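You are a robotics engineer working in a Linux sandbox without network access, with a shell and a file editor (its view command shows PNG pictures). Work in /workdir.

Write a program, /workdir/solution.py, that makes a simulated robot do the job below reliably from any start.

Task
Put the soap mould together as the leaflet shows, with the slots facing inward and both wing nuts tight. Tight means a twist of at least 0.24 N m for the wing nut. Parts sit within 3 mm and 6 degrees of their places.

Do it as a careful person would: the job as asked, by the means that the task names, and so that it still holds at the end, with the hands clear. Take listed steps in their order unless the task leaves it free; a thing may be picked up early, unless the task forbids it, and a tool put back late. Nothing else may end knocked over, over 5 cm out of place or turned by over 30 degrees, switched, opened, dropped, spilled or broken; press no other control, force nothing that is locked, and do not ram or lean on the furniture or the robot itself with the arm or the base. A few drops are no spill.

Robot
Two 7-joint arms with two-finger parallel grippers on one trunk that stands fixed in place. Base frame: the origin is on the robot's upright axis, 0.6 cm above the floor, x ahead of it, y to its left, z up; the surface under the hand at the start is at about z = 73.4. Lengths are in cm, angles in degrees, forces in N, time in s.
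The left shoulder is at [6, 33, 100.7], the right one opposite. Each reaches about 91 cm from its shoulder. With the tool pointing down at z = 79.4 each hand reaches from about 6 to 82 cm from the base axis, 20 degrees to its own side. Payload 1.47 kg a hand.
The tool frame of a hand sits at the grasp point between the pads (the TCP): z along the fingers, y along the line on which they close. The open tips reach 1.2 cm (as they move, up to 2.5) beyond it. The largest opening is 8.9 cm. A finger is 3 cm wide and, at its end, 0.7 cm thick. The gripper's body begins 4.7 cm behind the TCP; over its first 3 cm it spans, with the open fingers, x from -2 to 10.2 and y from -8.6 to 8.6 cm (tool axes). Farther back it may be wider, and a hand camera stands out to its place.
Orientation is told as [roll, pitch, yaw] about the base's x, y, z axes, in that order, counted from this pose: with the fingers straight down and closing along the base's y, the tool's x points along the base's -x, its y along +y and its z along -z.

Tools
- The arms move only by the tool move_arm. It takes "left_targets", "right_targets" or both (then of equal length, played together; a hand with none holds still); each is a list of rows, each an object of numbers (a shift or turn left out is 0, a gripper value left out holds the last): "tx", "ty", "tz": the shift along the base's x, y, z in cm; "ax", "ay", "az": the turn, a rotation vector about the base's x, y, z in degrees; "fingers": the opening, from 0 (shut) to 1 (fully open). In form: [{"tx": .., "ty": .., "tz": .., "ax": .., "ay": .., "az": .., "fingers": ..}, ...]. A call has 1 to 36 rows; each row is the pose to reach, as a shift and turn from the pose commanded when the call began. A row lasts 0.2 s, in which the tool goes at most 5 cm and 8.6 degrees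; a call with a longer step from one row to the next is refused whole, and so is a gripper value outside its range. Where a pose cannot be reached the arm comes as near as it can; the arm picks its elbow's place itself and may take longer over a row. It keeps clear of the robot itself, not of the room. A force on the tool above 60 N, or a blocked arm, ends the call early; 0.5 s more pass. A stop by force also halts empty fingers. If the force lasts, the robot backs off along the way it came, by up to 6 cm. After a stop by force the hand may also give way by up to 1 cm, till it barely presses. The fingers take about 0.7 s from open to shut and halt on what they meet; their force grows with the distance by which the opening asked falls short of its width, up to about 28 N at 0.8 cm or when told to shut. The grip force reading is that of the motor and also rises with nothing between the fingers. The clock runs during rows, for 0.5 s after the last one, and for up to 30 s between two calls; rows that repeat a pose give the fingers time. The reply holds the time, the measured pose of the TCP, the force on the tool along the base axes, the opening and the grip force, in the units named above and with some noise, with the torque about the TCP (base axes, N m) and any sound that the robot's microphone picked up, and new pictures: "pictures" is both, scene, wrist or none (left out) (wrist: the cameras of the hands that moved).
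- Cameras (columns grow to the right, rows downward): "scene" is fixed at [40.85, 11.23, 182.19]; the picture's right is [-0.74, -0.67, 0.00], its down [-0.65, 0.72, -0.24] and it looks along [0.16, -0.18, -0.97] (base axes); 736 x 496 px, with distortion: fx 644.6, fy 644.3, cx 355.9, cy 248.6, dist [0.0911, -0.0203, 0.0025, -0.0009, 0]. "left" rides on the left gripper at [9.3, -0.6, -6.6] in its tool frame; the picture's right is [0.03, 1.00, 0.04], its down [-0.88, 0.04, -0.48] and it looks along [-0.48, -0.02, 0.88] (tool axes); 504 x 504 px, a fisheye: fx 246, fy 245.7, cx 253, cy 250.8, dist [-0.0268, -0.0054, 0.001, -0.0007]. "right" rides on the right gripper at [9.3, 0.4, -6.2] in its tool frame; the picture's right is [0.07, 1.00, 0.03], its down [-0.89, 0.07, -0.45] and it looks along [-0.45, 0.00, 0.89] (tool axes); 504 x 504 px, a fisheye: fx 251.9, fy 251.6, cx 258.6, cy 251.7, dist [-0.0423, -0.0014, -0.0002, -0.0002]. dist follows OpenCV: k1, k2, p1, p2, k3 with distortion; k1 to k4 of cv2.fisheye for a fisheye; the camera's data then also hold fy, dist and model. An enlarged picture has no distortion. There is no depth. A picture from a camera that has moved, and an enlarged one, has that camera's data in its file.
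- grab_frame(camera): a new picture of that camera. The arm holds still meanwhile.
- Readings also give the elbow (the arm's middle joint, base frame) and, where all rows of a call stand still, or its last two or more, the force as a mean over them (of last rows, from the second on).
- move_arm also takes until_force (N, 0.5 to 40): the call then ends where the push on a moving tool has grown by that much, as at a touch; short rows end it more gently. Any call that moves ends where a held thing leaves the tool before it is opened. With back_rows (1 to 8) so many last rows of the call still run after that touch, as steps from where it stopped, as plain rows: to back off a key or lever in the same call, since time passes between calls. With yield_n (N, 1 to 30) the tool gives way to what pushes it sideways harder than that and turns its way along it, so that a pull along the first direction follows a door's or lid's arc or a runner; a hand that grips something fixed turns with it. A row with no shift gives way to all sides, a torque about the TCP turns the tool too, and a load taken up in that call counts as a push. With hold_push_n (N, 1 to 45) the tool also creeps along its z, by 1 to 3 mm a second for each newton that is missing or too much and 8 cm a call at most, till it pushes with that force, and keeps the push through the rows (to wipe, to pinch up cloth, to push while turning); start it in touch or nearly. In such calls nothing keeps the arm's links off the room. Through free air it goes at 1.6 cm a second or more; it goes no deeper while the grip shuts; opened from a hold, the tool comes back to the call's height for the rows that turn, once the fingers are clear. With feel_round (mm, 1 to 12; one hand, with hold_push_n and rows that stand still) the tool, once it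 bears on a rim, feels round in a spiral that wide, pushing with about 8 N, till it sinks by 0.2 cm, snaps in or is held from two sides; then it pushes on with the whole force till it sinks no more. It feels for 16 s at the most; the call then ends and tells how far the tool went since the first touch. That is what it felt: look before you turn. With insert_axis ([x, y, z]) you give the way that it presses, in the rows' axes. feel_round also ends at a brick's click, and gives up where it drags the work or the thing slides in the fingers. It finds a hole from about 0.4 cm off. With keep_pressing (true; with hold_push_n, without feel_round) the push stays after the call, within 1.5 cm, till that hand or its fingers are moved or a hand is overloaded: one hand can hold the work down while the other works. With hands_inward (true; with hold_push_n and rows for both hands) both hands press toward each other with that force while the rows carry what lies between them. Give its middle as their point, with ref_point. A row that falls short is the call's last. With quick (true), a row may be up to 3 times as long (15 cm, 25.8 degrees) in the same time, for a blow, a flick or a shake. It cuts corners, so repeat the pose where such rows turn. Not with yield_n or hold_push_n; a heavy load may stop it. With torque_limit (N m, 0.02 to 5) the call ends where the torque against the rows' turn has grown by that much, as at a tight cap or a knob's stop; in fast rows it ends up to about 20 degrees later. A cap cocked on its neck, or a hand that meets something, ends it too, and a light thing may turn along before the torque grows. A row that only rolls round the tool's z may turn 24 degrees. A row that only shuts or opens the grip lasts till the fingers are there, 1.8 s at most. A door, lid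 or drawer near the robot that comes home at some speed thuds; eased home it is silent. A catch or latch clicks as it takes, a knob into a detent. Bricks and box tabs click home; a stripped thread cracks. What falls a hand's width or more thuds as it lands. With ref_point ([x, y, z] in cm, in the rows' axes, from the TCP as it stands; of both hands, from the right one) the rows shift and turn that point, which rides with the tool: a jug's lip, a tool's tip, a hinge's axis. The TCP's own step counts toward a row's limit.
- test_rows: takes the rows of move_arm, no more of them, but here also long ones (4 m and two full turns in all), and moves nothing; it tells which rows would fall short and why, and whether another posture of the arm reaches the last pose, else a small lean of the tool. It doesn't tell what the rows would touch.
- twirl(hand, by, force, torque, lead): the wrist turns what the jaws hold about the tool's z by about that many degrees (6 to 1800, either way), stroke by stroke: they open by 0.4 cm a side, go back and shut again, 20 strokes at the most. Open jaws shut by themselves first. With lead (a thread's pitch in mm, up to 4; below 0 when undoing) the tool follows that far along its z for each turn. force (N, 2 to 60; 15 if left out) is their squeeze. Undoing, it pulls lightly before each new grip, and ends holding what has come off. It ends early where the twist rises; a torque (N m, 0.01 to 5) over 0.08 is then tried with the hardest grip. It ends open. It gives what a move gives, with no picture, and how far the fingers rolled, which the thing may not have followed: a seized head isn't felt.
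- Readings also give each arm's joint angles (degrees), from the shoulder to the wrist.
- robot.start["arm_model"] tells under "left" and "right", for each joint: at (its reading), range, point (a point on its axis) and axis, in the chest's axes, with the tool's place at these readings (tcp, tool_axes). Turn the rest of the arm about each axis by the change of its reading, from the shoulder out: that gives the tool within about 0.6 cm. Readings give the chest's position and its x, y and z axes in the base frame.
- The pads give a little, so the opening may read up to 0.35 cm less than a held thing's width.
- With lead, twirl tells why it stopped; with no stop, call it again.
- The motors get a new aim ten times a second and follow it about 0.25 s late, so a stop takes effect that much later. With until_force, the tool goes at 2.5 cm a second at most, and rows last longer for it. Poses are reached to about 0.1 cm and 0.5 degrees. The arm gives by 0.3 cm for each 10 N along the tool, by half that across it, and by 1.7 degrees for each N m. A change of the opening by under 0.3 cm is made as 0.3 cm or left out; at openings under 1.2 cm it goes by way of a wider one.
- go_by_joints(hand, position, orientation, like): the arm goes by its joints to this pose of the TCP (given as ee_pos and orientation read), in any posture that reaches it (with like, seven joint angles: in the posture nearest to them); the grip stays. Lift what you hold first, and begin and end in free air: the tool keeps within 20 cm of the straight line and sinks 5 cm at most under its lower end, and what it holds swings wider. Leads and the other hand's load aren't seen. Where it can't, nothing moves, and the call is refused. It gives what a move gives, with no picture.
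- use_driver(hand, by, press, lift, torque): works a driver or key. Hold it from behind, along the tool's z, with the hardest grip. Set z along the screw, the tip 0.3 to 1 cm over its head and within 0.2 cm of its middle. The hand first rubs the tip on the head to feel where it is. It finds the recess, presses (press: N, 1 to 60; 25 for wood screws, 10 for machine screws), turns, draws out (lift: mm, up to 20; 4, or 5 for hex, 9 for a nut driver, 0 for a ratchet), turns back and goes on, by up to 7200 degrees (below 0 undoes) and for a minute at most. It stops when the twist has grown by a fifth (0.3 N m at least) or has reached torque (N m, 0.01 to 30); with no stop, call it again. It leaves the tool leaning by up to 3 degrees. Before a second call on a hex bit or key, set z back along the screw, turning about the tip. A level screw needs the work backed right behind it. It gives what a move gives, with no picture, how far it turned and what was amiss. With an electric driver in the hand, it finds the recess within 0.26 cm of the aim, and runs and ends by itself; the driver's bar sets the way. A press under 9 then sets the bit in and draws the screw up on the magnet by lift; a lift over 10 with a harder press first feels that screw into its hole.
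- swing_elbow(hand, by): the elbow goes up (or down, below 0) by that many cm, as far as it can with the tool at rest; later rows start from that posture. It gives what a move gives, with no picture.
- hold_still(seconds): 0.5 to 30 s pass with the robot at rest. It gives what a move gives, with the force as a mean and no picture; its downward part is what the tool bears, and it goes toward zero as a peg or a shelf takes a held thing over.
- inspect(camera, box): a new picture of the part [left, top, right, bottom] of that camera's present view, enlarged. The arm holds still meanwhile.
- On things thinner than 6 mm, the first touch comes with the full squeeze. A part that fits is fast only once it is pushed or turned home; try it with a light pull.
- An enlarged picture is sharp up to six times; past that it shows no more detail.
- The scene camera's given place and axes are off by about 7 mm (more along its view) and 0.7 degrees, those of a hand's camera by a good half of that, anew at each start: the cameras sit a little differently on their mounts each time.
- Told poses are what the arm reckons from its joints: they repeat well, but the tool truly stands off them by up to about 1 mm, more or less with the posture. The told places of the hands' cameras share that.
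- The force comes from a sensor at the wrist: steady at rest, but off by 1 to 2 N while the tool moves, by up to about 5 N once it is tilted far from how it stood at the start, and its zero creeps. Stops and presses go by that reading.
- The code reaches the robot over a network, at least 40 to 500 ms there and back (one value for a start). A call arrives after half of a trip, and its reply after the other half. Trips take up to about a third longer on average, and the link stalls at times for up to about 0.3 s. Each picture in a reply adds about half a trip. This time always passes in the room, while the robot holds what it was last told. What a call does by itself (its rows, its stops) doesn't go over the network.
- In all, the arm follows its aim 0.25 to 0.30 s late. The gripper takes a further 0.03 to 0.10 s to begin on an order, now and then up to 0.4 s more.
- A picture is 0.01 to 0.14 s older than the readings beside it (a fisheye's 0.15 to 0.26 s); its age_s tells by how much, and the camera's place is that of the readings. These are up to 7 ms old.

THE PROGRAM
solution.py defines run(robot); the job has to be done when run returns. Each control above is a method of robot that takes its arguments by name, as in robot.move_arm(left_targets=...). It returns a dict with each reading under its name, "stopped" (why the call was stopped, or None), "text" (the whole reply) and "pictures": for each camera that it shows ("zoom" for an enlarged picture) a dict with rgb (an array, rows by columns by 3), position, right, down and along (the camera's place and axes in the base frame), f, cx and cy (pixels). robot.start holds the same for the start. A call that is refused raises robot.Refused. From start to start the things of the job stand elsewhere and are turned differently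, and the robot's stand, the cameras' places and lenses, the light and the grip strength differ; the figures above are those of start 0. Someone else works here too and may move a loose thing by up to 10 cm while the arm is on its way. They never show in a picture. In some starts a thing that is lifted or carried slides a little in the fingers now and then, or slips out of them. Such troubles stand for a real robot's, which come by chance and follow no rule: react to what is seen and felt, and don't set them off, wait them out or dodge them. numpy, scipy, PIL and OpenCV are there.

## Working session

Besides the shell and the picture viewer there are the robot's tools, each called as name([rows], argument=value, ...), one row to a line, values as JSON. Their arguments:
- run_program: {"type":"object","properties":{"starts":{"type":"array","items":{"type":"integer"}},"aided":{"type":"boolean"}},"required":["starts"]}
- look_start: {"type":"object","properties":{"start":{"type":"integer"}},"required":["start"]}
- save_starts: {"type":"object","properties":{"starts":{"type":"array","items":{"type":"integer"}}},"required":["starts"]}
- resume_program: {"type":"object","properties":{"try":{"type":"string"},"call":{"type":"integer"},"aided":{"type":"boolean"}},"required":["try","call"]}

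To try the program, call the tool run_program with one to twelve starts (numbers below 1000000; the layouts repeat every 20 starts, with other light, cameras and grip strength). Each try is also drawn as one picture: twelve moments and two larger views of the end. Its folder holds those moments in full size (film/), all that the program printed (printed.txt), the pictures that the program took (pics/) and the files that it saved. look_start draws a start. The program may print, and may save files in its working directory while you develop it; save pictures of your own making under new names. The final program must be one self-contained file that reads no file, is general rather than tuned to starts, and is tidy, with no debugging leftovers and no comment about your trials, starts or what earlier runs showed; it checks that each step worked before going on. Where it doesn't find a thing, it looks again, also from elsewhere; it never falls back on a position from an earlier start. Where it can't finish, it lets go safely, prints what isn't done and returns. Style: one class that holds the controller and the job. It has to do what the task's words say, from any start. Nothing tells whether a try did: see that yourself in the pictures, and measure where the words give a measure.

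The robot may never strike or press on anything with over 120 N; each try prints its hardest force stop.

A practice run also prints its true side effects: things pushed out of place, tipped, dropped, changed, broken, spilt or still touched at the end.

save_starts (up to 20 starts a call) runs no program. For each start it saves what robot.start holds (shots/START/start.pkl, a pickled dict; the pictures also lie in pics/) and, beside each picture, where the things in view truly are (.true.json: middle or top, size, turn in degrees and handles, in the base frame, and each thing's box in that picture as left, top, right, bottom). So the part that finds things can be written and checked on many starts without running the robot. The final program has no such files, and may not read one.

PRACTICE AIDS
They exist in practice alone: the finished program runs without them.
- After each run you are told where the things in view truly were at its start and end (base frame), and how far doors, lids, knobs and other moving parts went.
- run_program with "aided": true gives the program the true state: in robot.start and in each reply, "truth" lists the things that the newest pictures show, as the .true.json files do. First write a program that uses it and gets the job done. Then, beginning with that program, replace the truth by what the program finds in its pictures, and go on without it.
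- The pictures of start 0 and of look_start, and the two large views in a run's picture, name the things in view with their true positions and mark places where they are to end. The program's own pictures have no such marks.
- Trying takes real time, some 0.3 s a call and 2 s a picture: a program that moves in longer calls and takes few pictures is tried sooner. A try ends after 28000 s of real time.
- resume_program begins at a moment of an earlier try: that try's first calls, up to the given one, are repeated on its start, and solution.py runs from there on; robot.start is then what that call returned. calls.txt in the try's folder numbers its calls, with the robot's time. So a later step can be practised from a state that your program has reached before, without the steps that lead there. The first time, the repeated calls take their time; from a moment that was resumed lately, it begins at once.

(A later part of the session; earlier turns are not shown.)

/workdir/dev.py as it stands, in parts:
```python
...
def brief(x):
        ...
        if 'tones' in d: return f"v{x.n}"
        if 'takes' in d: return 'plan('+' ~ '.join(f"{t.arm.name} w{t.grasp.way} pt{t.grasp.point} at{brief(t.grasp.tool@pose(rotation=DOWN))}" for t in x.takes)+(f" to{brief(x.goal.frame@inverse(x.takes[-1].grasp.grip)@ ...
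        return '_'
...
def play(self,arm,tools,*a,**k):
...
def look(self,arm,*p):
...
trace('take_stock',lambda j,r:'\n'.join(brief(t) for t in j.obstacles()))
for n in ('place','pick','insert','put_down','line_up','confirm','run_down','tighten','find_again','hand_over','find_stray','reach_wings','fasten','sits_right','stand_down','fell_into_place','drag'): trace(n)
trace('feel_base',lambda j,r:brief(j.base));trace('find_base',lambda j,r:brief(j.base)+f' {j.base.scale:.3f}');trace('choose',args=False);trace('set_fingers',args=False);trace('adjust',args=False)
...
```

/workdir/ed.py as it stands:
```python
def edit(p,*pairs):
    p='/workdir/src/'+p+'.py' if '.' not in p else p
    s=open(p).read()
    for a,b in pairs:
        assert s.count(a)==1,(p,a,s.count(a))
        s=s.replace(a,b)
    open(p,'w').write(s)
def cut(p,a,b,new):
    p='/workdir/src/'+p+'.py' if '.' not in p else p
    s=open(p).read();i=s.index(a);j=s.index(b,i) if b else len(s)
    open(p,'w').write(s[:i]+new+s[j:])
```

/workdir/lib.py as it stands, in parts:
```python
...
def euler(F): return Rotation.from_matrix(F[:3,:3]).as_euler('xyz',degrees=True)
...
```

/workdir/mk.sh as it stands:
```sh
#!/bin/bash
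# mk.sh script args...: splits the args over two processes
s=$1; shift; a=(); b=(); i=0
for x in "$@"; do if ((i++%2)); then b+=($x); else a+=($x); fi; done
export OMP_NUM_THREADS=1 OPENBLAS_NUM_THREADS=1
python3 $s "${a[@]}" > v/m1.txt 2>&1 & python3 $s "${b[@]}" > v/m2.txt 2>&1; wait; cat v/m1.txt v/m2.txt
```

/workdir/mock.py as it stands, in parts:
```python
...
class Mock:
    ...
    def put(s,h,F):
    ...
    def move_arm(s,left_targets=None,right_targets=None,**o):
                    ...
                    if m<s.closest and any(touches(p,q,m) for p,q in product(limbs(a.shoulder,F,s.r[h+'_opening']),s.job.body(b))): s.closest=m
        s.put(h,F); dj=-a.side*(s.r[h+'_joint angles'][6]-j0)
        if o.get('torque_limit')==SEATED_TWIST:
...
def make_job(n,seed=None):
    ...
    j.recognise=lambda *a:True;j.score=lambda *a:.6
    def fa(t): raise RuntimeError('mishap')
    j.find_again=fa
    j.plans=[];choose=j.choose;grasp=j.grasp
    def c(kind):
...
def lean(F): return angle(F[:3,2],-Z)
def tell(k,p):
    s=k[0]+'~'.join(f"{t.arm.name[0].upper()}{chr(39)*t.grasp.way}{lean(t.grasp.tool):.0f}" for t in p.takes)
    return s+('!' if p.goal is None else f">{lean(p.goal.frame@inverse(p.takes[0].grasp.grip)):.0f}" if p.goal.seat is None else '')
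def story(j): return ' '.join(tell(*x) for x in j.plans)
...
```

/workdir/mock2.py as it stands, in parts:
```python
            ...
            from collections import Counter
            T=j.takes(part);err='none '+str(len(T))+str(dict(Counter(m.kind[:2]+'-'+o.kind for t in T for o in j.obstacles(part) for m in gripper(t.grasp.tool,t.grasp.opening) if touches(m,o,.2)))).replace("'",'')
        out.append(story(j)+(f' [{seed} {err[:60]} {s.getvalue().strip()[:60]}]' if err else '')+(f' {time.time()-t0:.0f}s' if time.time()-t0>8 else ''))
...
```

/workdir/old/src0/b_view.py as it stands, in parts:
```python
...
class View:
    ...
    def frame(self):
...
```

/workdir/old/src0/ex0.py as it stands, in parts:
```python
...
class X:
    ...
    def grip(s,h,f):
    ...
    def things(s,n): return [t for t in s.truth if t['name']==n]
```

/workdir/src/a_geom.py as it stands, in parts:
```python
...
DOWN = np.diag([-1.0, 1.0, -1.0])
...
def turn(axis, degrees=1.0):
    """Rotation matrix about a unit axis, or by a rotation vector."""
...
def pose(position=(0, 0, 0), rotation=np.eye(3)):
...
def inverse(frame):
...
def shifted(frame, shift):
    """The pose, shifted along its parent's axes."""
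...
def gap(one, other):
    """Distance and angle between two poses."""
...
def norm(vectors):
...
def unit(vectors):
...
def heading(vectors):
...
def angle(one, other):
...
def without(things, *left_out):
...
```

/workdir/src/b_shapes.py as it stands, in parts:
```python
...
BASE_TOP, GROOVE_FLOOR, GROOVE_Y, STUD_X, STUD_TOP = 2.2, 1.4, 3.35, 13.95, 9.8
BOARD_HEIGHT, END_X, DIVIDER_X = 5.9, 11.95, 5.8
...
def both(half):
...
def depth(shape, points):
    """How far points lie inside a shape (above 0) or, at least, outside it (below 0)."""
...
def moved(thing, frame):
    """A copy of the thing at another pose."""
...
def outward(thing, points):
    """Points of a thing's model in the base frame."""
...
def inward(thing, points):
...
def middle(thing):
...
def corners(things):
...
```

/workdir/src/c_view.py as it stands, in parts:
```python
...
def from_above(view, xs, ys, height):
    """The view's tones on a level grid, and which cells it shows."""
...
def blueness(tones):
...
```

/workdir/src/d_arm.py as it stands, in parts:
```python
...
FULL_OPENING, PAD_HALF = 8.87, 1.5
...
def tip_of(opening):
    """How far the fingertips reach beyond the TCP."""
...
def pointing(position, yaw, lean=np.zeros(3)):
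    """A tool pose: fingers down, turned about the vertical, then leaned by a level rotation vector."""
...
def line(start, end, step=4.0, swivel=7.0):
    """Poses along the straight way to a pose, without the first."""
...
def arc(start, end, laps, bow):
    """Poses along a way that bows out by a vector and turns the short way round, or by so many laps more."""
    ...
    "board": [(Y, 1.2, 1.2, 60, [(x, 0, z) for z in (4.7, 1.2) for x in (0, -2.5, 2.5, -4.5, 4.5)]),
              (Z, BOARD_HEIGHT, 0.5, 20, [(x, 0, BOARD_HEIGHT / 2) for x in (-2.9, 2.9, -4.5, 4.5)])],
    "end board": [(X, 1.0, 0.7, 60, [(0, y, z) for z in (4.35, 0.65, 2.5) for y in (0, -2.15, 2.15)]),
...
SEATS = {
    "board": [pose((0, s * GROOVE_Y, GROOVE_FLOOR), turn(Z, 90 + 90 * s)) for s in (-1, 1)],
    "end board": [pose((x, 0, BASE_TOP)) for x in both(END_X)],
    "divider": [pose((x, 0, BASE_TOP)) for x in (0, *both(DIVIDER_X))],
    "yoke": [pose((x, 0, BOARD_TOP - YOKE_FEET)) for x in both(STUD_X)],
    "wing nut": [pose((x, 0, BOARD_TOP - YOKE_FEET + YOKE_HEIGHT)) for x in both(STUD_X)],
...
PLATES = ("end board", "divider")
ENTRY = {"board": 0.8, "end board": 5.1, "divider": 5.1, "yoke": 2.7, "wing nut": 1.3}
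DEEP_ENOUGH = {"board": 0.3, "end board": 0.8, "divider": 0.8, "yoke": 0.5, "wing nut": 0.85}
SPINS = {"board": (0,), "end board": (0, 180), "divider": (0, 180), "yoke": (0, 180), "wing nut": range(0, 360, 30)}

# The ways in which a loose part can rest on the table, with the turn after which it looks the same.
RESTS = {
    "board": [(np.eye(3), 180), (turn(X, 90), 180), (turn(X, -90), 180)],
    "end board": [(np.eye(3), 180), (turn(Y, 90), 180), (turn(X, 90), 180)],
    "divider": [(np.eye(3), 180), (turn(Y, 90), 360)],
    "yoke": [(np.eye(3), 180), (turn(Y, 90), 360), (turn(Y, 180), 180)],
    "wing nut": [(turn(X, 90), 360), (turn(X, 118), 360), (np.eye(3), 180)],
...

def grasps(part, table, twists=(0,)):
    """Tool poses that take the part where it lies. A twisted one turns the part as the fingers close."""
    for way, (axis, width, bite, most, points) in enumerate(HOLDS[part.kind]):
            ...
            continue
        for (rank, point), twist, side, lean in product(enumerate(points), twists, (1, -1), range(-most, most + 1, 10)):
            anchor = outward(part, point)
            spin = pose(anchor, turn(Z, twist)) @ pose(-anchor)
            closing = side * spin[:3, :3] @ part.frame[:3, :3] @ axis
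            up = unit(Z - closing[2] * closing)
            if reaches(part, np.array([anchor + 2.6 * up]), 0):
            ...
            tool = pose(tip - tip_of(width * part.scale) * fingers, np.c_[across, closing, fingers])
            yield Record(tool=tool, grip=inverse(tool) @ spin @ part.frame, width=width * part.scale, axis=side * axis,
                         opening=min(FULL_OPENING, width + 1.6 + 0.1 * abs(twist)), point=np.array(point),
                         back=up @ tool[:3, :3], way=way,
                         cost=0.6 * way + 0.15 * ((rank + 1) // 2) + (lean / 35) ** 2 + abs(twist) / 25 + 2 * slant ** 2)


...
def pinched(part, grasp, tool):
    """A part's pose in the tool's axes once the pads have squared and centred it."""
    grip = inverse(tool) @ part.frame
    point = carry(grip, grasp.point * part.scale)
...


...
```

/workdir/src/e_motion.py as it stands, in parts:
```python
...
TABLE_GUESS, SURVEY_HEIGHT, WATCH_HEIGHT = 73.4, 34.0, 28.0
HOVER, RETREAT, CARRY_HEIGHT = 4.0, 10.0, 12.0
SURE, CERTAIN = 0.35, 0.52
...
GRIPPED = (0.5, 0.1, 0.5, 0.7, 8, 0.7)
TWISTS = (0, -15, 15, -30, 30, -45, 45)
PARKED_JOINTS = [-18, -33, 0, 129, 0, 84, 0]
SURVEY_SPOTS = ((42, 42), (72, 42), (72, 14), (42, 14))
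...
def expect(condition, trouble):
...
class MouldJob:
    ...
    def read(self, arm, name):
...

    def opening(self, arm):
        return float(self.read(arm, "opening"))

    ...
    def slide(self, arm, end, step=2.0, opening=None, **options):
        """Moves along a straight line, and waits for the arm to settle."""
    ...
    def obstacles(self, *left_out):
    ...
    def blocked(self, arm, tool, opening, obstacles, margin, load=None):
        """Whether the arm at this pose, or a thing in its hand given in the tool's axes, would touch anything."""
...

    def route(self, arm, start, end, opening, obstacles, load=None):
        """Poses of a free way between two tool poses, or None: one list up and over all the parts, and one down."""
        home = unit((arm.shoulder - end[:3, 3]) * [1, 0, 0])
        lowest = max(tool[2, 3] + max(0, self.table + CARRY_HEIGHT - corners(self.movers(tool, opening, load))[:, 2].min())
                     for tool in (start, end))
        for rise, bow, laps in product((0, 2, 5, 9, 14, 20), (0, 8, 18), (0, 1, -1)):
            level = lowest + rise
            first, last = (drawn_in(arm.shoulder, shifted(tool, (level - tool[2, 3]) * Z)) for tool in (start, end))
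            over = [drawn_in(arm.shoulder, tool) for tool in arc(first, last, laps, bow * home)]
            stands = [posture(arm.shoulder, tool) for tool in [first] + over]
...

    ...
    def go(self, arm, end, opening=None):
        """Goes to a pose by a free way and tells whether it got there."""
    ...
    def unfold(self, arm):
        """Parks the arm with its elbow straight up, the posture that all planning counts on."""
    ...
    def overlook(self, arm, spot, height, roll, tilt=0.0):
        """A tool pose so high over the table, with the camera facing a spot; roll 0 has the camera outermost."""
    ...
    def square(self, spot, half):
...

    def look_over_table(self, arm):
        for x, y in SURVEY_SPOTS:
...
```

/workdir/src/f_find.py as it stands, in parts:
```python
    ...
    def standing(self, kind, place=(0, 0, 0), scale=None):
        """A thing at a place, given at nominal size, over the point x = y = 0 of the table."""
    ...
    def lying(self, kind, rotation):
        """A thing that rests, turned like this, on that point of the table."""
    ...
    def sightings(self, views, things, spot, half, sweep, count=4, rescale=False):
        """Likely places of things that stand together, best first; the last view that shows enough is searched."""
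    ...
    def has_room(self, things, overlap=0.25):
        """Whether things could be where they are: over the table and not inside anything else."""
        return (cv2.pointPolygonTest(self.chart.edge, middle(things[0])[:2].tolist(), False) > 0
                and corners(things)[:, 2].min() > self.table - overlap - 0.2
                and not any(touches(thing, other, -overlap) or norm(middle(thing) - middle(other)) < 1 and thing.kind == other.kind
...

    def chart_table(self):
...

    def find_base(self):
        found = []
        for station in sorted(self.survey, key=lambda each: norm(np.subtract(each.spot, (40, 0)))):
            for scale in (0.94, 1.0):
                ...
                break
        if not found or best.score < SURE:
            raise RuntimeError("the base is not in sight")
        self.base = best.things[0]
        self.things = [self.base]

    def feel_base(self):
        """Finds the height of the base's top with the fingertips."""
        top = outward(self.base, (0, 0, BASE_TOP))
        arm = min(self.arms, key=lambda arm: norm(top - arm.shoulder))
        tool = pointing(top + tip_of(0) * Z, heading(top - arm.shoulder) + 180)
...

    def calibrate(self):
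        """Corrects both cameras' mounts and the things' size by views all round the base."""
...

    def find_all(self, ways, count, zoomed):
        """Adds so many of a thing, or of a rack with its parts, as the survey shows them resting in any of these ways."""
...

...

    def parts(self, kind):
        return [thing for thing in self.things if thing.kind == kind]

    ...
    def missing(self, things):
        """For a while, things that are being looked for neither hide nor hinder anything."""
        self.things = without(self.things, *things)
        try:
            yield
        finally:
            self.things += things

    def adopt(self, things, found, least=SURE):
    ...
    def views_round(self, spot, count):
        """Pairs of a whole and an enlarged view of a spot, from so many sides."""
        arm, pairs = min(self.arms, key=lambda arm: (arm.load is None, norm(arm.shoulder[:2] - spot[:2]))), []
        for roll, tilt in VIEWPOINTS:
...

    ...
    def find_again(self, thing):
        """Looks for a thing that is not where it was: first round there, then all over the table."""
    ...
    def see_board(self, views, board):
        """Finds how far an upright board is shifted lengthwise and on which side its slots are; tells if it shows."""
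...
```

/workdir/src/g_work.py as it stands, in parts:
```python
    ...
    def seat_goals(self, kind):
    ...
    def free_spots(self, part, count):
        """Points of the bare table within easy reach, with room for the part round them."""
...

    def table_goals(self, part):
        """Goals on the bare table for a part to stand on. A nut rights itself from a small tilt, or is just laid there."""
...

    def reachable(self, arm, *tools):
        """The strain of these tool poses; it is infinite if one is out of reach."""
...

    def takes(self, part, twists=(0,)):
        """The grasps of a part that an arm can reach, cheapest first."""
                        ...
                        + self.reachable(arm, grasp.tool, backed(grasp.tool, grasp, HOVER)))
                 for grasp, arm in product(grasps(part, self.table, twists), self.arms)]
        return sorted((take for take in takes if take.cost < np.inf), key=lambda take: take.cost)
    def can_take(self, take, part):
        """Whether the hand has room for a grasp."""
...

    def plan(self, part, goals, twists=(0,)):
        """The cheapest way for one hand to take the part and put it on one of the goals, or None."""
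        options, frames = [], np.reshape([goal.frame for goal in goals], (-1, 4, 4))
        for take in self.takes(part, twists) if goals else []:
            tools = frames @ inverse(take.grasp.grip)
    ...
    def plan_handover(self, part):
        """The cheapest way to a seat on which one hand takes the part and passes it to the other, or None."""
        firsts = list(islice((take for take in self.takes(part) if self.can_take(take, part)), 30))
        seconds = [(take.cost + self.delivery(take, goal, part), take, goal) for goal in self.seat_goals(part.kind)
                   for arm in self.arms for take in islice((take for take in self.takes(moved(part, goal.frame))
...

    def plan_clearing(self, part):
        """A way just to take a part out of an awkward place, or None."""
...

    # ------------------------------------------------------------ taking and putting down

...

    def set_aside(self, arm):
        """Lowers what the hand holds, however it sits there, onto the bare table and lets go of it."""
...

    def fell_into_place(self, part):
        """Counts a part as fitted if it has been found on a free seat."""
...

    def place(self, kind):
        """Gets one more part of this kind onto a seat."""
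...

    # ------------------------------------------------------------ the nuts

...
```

View /workdir/v/a.png

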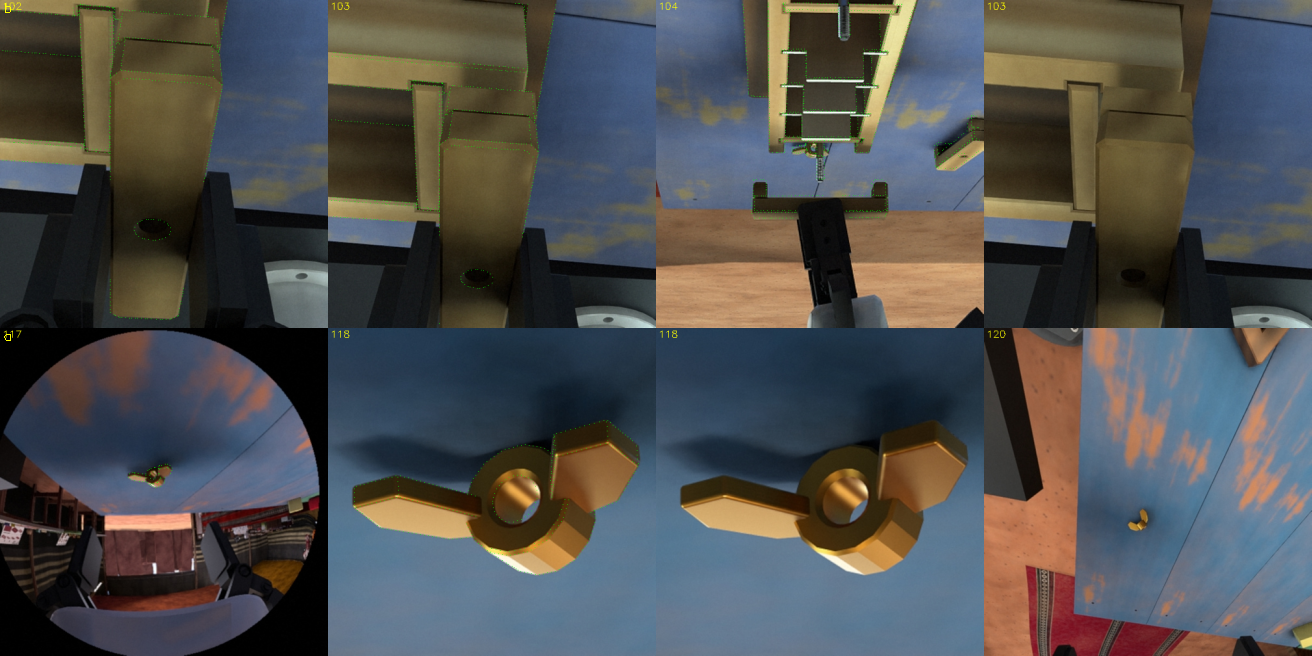

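```bash
cd /workdir && grep -h "choose -> \[wing" runs/022*/log.txt | grep -o " w[012] " | sort | uniq -c; python3 - <<'EOF'
from ed import *
edit('d_arm',('"yoke": 2.7,','"yoke": 2.4,'),
('def grasps(part, table, twists=(0,)):\n    """Tool poses that take the part where it lies. A twisted one turns the part as the fingers close."""','def grasps(part, table):\n    """Tool poses that take the part where it lies."""'),
('''        for (rank, point), twist, side, lean in product(enumerate(points), twists, (1, -1), range(-most, most + 1, 10)):
            anchor = outward(part, point)
            spin = pose(anchor, turn(Z, twist)) @ pose(-anchor)
            closing = side * spin[:3, :3] @ part.frame[:3, :3] @ axis
''','''        for (rank, point), side, lean in product(enumerate(points), (1, -1), range(-most, most + 1, 10)):
            anchor, closing = outward(part, point), side * part.frame[:3, :3] @ axis
'''),
('inverse(tool) @ spin @ part.frame','inverse(tool) @ part.frame'),
('width + 1.6 + 0.1 * abs(twist))','width + 1.6)'),(' + abs(twist) / 25',''),
('for x in (-2.9, 2.9, -4.5, 4.5)]','for x in (-2.9, 2.9, -8.5, 8.5)]'))
edit('e_motion',('TWISTS = (0, -15, 15, -30, 30, -45, 45)\n',''),
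('''        home = unit((arm.shoulder - end[:3, 3]) * [1, 0, 0])
''','''        bows = sorted((0, -8, -18, 8, 18), key=lambda bow: self.exposure(arc(start, end, 0, bow * X)) if load else 0)
'''),
('(0, 2, 5, 9, 14, 20), (0, 8, 18), (0, 1, -1)','(0, 2, 5, 9, 14, 20), bows, (0, 1, -1)'),('bow * home','bow * X'),
('''    def route(self''','''    def on_table(self, point):
        """How far inside the table's edge a point lies."""
        return cv2.pointPolygonTest(self.chart.edge, point[:2].tolist(), True)

    def exposure(self, tools):
        """How much of a way leads over the open mould or along the table's edge, where parts shouldn't be carried."""
        places = np.array([tool[:3, 3] for tool in tools])
        over_mould = (np.abs(inward(self.base, places)[:, :2]) < (END_X + 1, GROOVE_Y + 1)).all(1)
        return over_mould.sum() + 2 * sum(self.on_table(place) < 6 for place in places)

    def route(self'''))
cut('e_motion','    def look_over_table',None,'''    def look_over_table(self, roll, tilt):
        """Adds views of the whole table to the survey, and notes the table's colour for each camera."""
        for arm in self.arms:
            for x, y in SURVEY_SPOTS:
                spot = (x, y * arm.side)
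                if self.go(arm, self.overlook(arm, spot, SURVEY_HEIGHT - 2, roll * arm.side, tilt), FULL_OPENING):
                    self.survey.append(Record(spot=spot, arm=arm, views=self.look(arm, None, self.square(spot, 18))))
            maps = [from_above(station.views[0], np.arange(32, 72), np.arange(-50, 50), self.table)
                    for station in self.survey if station.arm is arm]
            if not maps:
                raise RuntimeError(f"the {arm.name} hand cannot look over the table")
            arm.blue[:] = np.percentile(np.vstack([blueness(tones[shown]) for tones, shown in maps]), 65, axis=0)
        self.chart_table()

''')
edit('f_find',('''        return (cv2.pointPolygonTest(self.chart.edge, middle(things[0])[:2].tolist(), False) > 0
                and corners(things)''','''        return (self.on_table(middle(things[0])) > 0 and corners(things)'''),
('''    def find_base(self):
''','''    def find_base(self):
        """Adds the base as the survey shows it; tells whether it does."""
'''),
('''        if not found or best.score < SURE:
            raise RuntimeError("the base is not in sight")
        self.base = best.things[0]
        self.things = [self.base]
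''','''        if best.score > SURE:
            self.base, self.things = best.things[0], best.things
        return best.score > SURE
'''))
cut('f_find','    def find_all','    def parts','''    def find_all(self, ways, count):
        """Adds a thing, or a rack with its parts, that rests in any of these ways, till so many are known."""
        kind = ways[0][0][0].kind
        found = [each for station, (things, sweep) in product(self.survey, ways) if len(self.parts(kind)) < count
                 for each in self.sightings(station.views[:1 + (kind in RESTS)], things, station.spot, 18, sweep)]
        for each in sorted(found, key=lambda each: -each.score):
            if len(self.parts(kind)) < count and each.score > SURE and self.has_room(each.things):
                for rider in each.things[1:]:
                    rider.carrier, rider.home = each.things[0], inverse(each.things[0].frame) @ rider.frame
                self.things += each.things

    def find_parts(self):
        """Adds the racks with their parts, the yokes and the nuts as the survey shows them; tells if all are known."""
        boards = [self.standing("board", (0, y, 0.8)) for y in both(2.8)]
        plates = ([self.standing("end board", (x, 0, 0.6)) for x in both(8)]
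                  + [self.standing("divider", (x, 0, 0.6)) for x in (-4, 0, 4)])
        self.find_all([([self.standing("board rack")] + boards, 180)], 1)
        for board in self.parts("board"):
            self.see_board([view for station in self.survey for view in station.views], board)
        self.find_all([([self.standing("plate rack")] + plates, 180)], 1)
        for kind in ("yoke", "wing nut"):
            self.find_all([([self.lying(kind, rotation)], sweep) for rotation, sweep in RESTS[kind]], 2)
        return all(len(self.parts(kind)) == len(seats) for kind, seats in SEATS.items())

    def take_stock(self):
        """Finds everything on the table; what doesn't show at first is looked for again from other sides."""
        for arm in self.arms:
            self.unfold(arm)
        self.look_over_table(0, -20)
        if not self.find_base():
            self.look_over_table(60, 0)
            if not self.find_base():
                raise RuntimeError("the base is not in sight")
        self.feel_base()
        self.calibrate()
        self.chart_table()
        if not self.find_parts():
            self.look_over_table(120, 5)
            self.find_parts()

''')
edit('g_work',('def takes(self, part, twists=(0,)):','def takes(self, part):'),('grasps(part, self.table, twists)','grasps(part, self.table)'),
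('def plan(self, part, goals, twists=(0,)):','def plan(self, part, goals):'),('self.takes(part, twists) if','self.takes(part) if'),
('''        seconds = [(take.cost''','''        if not firsts or part.kind == "wing nut":
            return None
        seconds = [(take.cost'''),
('''    def set_aside(self''','''    def drag(self, part, plan):
        """Presses the shut fingers on a part and draws it over the table."""
        arm = plan.arm
        expect(self.go(arm, shifted(plan.tool, HOVER * Z), 0), "the hand did not get to it")
        touched = not self.slide(arm, shifted(plan.tool, -0.8 * Z), 0.22, until_force=3)
        if touched:
            self.play(arm, [arm.aim] * 3 + line(arm.aim, shifted(arm.aim, plan.shift), 0.8), hold_push_n=6)
            arm.aim, arm.trust, part.frame = self.tool(arm), 1, shifted(part.frame, plan.shift)
        self.slide(arm, shifted(arm.aim, HOVER * Z), 1.0)
        self.find_again(part)

    def set_aside(self'''))
cut('g_work','    def plan_clearing','    # ------------------------------------------------------------ taking','''    def plan_drag(self, part):
        """The shortest way to draw a part out of a tight place to where it can be taken, or None."""
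        axis = max(part.frame[:3, :2].T, key=lambda axis: norm(axis[:2]))
        with self.missing([part]):
            for distance, yaw in product((3, 6, 10, 15, 22), range(0, 360, 30)):
                shift = distance * turn(Z, heading(axis) + yaw) @ X
                way = [moved(part, frame) for frame in line(part.frame, shifted(part.frame, shift), 1.0)]
                if self.on_table(middle(way[-1])) > 7 and all(self.has_room([each], 0.4) for each in way[1:]):
                    plan = self.plan_press(part, shift)
                    if plan and any(planner(way[-2]) for planner in self.planners()):
                        return plan
        return None

    def plan_press(self, part, shift):
        """An arm and a pose with which the shut fingers can bear on a part all along a shift, or None."""
        lead = ((corners([part]) - middle(part)) @ unit(shift)).max() * unit(shift)
        leans = [np.zeros(3)] + [turn(Z, heading(shift) + yaw) @ (20 * X) for yaw in range(0, 360, 90)]
        for lean, share, yaw, arm in product(leans, (0.2, 0.6), range(0, 360, 45), self.nearest_first(middle(part))):
            column = middle(part) + share * lead + np.arange(8, -8, -0.1)[:, None] * Z
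            for top in column[depth(part.shape, inward(part, column)) > -0.4][:1]:
                tool = pointing(top, heading(shift) + yaw, lean) @ pose(-tip_of(0) * Z)
                tools = [shifted(tool, HOVER * Z), tool] + line(tool, shifted(tool, shift), 1.5)
                if (abs(tool[2, 0]) < 0.1 and self.reachable(arm, tools[0], tools[-1]) < 2
                        and not any(self.blocked(arm, each, 0, self.obstacles(), 0.2) for each in tools)):
                    return Record(takes=[], arm=arm, tool=tool, shift=shift)
        return None

    def planners(self):
        """The ways to get a loose part nearer to a seat, the most direct first."""
        return [lambda part: self.plan(part, self.seat_goals(part.kind)),
                lambda part: self.plan(part, self.table_goals(part)), self.plan_handover]

    def choose(self, kind):
        """A loose part and a plan for it; one that has strayed from its rack comes first."""
        loose = sorted((part for part in self.parts(kind) if part.seat is None), key=lambda part: middle(part)[0])
        for racked, planner, part in product((False, True), self.planners() + [self.plan_drag], loose):
            plan = racked == bool(part.carrier) and planner(part)
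            if plan:
                return part, plan
        raise RuntimeError(f"no {kind} can be taken")

''')
cut('g_work','    def place(self','    # ------------------------------------------------------------ the nuts','''    def carry_out(self, part, plan):
        if not plan.takes:
            self.drag(part, plan)
        elif self.pick(part, plan.takes[0]):
            if len(plan.takes) > 1:
                self.hand_over(part, plan)
            (self.put_down if plan.goal.seat is None else self.fit_part)(plan.takes[-1].arm, plan.goal)

    def place(self, kind):
        """Gets one more part of this kind onto a seat."""
        for _ in range(14):
            part, plan = self.choose(kind)
            try:
                self.carry_out(part, plan)
            except Mishap as mishap:
                print(f"{kind}: {mishap}")
                for arm in self.arms:
                    self.set_aside(arm)
                self.find_again(part)
                self.note_if_seated(part)
            if part.seat is not None:
                return
        raise RuntimeError(f"a {kind} could not be fitted")

''')
cut('g_work','    def fell_into_place','    def carry_out','''    def note_if_seated(self, part):
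        """Counts a part as fitted if it has been found on a free seat."""
        nearest, straightest = (0.9, 16) if part.kind == "wing nut" else (0.35, 5)
        for goal in self.seat_goals(part.kind):
            distance, degrees = gap(goal.frame, part.frame)
            if distance < nearest and degrees < straightest:
                self.note_seated(part, goal)

''')
edit('e_motion',('''    def opening(self''','''    def nearest_first(self, point):
        return sorted(self.arms, key=lambda arm: norm(arm.shoulder[:2] - point[:2]))

    def opening(self'''))
edit('f_find',('min(self.arms, key=lambda arm: norm(top - arm.shoulder))','self.nearest_first(top)[0]'),
('min(self.arms, key=lambda arm: (arm.load is None, norm(arm.shoulder[:2] - spot[:2]))), []','min(self.nearest_first(spot), key=lambda arm: arm.load is None), []'))
edit('dev.py',("        if 'takes' in d: return","        if 'shift' in d: return f'drag({x.arm.name} {brief(x.tool@pose(rotation=DOWN))} {x.shift})'\n        if 'takes' in d: return"),("'fell_into_place',",""))
edit('mock.py',("def tell(k,p):\n","def tell(k,p):\n    if not p.takes: return f'D{norm(p.shift):.0f}'\n"),("    def fa(t): raise RuntimeError('mishap')\n","    def fa(t):\n        if j.plans[-1][1].takes: raise RuntimeError('mishap')\n"),
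("        s.put(h,F); dj","        if o.get('until_force')==3: F=shifted(F,.8*Z);stop='force'\n        s.put(h,F); dj"))
EOF
./mk.sh mock.py 0 1 2 4 6 7 8 9 10 11 12 13 14 15 16 17 18 19 | grep -v "^The mould" | sed 's/ 14 1 .* y[^ ]* w/ w/; s/calls.*near//';  ./mk.sh mock2.py board:1:14 end_board:1:12 divider:1:14 yoke:1:14 yoke:2:14 wing_nut:1:8
```

```text
     31  w0 
0 wR40>40 wR0 wR0>0 wR40>40 wR0 cpu 7  99 
2 wL40>40 wL0 wR40>40 wL0 cpu 7  99 
Stopped: a wing nut could not be fitted
Not done: 1 x wing nut to fit, 2 x wing nut to tighten
6 wR40>40 wR0 wR''10>10 wR0>0 wR0>0 wR0>0 wR0>0 wR0>0 wR0>0 wR0>0 wR0>0 wR0>0 wR0>0 wR0>0 wR0>0 wR0>0 cpu 6  99 
Stopped: a wing nut could not be fitted
Not done: 1 x wing nut to fit, 2 x wing nut to tighten
8 wR40>40 wR0 wR0>0 wR0>0 wR0>0 wR0>0 wR0>0 wR0>0 wR0>0 wR0>0 wR0>0 wR0>0 wR0>0 wR0>0 wR0>0 wR0>0 cpu 6  99 
10 wR40>40 wR0 wR10>10 wR40>40 wL0 cpu 6  99 
12 wR0>0 wR40>40 wR0 wR30>40 wR0 cpu 6  99 
14 wR20>60 wR0 D6 wR40>40 wL0 cpu 8  99 
16 wR10>10 wR40>40 wR0 wR30>40 wR0 cpu 6  99 
18 wR40>40 wR0 wR''10>10 wR40>40 wR0 cpu 7  99 
1 wR40>40 wR0 wR40>40 wR0 cpu 6  99 
4 wR40>40 wR0 wR40>40 wR0 cpu 6  99 
7 wR30>30 wR40>40 wR0 wR40>40 wR0 cpu 6  99 
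9 wR40>40 wR0 wR40>40 wR0 cpu 6  99 
11 wR40>40 wR0 wR30>40 wR0 cpu 6  99 
13 wR40>40 wR0 wR60>30 wL0 cpu 6  99 
15 wR40>40 wR0 wR40>40 wL0 cpu 7  99 
17 wR10>10 wR40>40 wR0 wR''0>0 wR40>40 wR0 cpu 7  99 
19 wR40>40 wR0 wR50>30 wL0 cpu 6  99 
board:1:14 D6 bL'10~R0 | bL'0~R0 | D6 bR'0~L0 | D3 bL'10~R0 | bR'0~L0 |  [5 none 68{fi-board: 68} ] | bL'0~R0 | bL'0~R0 | bR'0~L0 | bL'0~R0 |  [10 none 60{fi-base: 60} ] | D10 bR'10~L0 | D3 bL'20~R10 |  [13 none 0{} ]
divider:1:14 dL'0~R0 | dL'0~R0 | dL'0~R30 | dR'0~L0 | dL'0~R0 | D15 dR'0~L0 19s | D3 dL'0~R0 9s | dL'0~R0 | D3 dL'0~R0 | dL'0~R0 | D3 dR'0~L0 | dL'0~R0 | dL'0~R0 | dL'0~R0
yoke:2:14 yR0~L10 | yR0~L0 | yR0~L0 | yL0~R0 | D6 yL0~R0 | yR0~L10 | yR0~L0 | yL0~R0 | yR10~L0 | yR0~L0 | yR0~L0 | yR0~L0 | yR0~L0 | D6 yR10~L20
end_board:1:12 eL'10~R10 | eL'10~R10 | eL'0~R40 | eL'10~R0 | D6 D3 D3 D3 eR'10~L20 49s | eL'10~R0 | eL'0~R10 | eL'50 | D3 eL'0~R10 13s | eL'30>60 eL0 | D3 D3 eR'0~L10 18s | eL'10~R10
yoke:1:14 yR'10~L10 | yR'10~L10 | yR'10~L10 | yL'10~R10 | D6 yR'10~L10 | yR'10~L10 | yR'10~L10 | yR'10~L10 | yL'10~R10 | yR'20~L10 | yR'10~L10 | yR'10~L10 | yR'10~L10 | D6 yR'30~L20
wing_nut:1:8 D3 wR0>28 wR40>40 wR0 | D3 wR60>38 wR0 | wR20>8 wR40>40 wL0 | wR20>8 wR40>40 wR0 | wR10>18 wR40>40 wR0 | wR20>8 wR40>40 wR0 | wR10>18 wR40>40 wR0 | wR10>18 wR40>40 wR0
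```

```bash
cd /workdir && python3 - <<'EOF'
from ed import *
cut('g_work','    def table_goals','    def reachable','''    def table_goals(self, part, tilts):
        """Goals on the bare table, with the part tilted so far from upright; a nut rights itself from a small tilt."""
        return [Record(frame=pose(spot * [1, 1, 0], turn(Z, yaw)) @ self.lying(part.kind, turn(X, tilt)).frame, seat=None,
                       rest=self.lying(part.kind, turn(X, 90 * round(tilt / 90))).frame, hover=HOVER, leeway=0.3,
                       lean=63, sweep=0, cost=(tilt / 14) ** 2 + 0.2 * rank)
                for (rank, spot), tilt, yaw in product(enumerate(self.free_spots(part, 4)), tilts, range(0, 360, 30))]

''')
cut('g_work','    def planners','    def choose','''    def plan_relaying(self, part):
        """A way to lay a nut down where, and turned so that, it can be stood up; or None."""
        def handy(nut):
            return any(take.cost < 2 and angle(take.grasp.grip[:3, 2], -Z) < 55 and self.can_take(take, nut)
                       for take in self.takes(nut))

        with self.missing([part]):
            goals = self.table_goals(part, both(90) if part.kind == "wing nut" else ())
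            return self.plan(part, [goal for goal in goals if handy(moved(part, goal.frame))])

    def planners(self):
        """The ways to get a loose part nearer to a seat, the most direct first."""
        return [lambda part: self.plan(part, self.seat_goals(part.kind)),
                lambda part: self.plan(part, self.table_goals(part, STANDING_TILTS.get(part.kind, (0,)))),
                self.plan_handover, self.plan_relaying]

''')
edit('g_work',('if plan and any(planner(way[-2]) for planner in self.planners()):','if plan and all(any(planner(end) for planner in self.planners()) for end in way[-2:]):'))
edit('d_arm',('# The ways in which a loose','STANDING_TILTS = {"wing nut": (0, -10, 10, -20, 20), "divider": ()}\n\n# The ways in which a loose'),('range(0, 360, 30)}\n\nSTAND','range(0, 360, 30)}\nSTAND'))
edit('f_find',('''        self.things = without(self.things, *things)
        try:
            yield
        finally:
            self.things += things
''','''        known, self.things = self.things, without(self.things, *things)
        try:
            yield
        finally:
            self.things = known
'''))
edit('mock2.py',("err='none '+","err=f'none {middle(part)[:2]} {euler(part.frame)[2]:.0f} '+"))
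EOF
./mk.sh mock.py 0 1 2 4 6 7 8 9 10 11 12 13 14 15 16 17 18 19 | grep -v "^The mould" | sed 's/ 14 1 .* y[^ ]* w/ w/; s/calls.*near//' | tr '\n' ';';  ./mk.sh mock2.py board:1:14 end_board:1:12; cat > t2.py <<'EOF'
__name__='x';exec(open('/workdir/mock.py').read())
np.set_printoptions(precision=1)
for n in range(20):
    try: j=make_job(n)
    except Exception: continue
    print(n,[abs(inward(j.base,middle(t))[:2]).round().astype(int).tolist() for t in j.things if t.kind in('wing nut','yoke') and (abs(inward(j.base,middle(t))[:2])<(25,14)).all()],end='; ')
EOF
python3 t2.py
```

```text
0 wR40>40 wR0 wR10>60 wR0 cpu 6  99 ;2 wL40>40 wL0 wR40>40 wL0 cpu 7  99 ;6 wR40>40 wR0 wR''10>10 wR40>40 wR0 cpu 9  99 ;8 wR40>40 wR0 wR0>0 wR40>40 wR0 cpu 8  99 ;10 wR40>40 wR0 wR10>10 wR40>40 wL0 cpu 8  99 ;12 wR40>40 wR0 wR0>0 wR40>40 wR0 cpu 8  99 ;14 wR20>60 wR0 D6 wR40>40 wL0 cpu 20  99 ;16 wR30>40 wR0 wR10>10 wR40>40 wR0 cpu 9  99 ;18 wR40>40 wR0 wR''10>10 wR40>40 wR0 cpu 9  99 ;1 wR40>40 wR0 wR40>40 wR0 cpu 5  99 ;4 wR40>40 wR0 wR40>40 wR0 cpu 6  99 ;7 wR40>40 wR0 wL10>10 wR40>40 wR0 cpu 9  99 ;9 wR40>40 wR0 wR40>40 wR0 cpu 5  99 ;11 wR40>40 wR0 wR30>40 wR0 cpu 5  99 ;13 wR40>40 wR0 wR60>30 wL0 cpu 5  99 ;15 wR40>40 wR0 wR40>40 wL0 cpu 6  99 ;17 wL30>40 wR0 wR''0>0 wR40>40 wR0 cpu 11  99 ;19 wR40>40 wR0 wR50>30 wL0 cpu 6  99 ;board:1:14 D6 bL'10~R0 | bL'0~R0 | D6 bR'0~L0 | D3 bL'10~R0 | bR'0~L0 |  [5 none [ 29. -10.] -93 68{fi-board: 68} ] | bL'0~R0 | bL'0~R0 | bR'0~L0 | bL'0~R0 |  [10 none [26. -6.] 84 60{fi-base: 60} ] | D10 bR'10~L0 | D3 bL'20~R10 |  [13 none [84. -2.] -85 0{} ]
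end_board:1:12 eL'10~R10 | eL'10~R10 | eL'0~R40 | eL'10~R0 | D15 eR'10~L20 30s | eL'10~R0 | eL'0~R10 | eL'50 | D3 eL'0~R10 16s | eL'30>60 eL0 | D3 eR'0~L10 16s | eL'10~R10
0 [[22, 14], [21, 8]]; 1 []; 2 [[23, 1]]; 3 []; 4 [[25, 8], [20, 12]]; 5 [[19, 9]]; 6 [[24, 12]]; 7 [[25, 10]]; 8 []; 9 [[23, 8]]; 10 [[21, 1]]; 11 []; 12 [[23, 5]]; 13 []; 14 []; 15 [[21, 6]]; 16 [[21, 4]]; 17 [[22, 6]]; 18 []; 19 []; 
```

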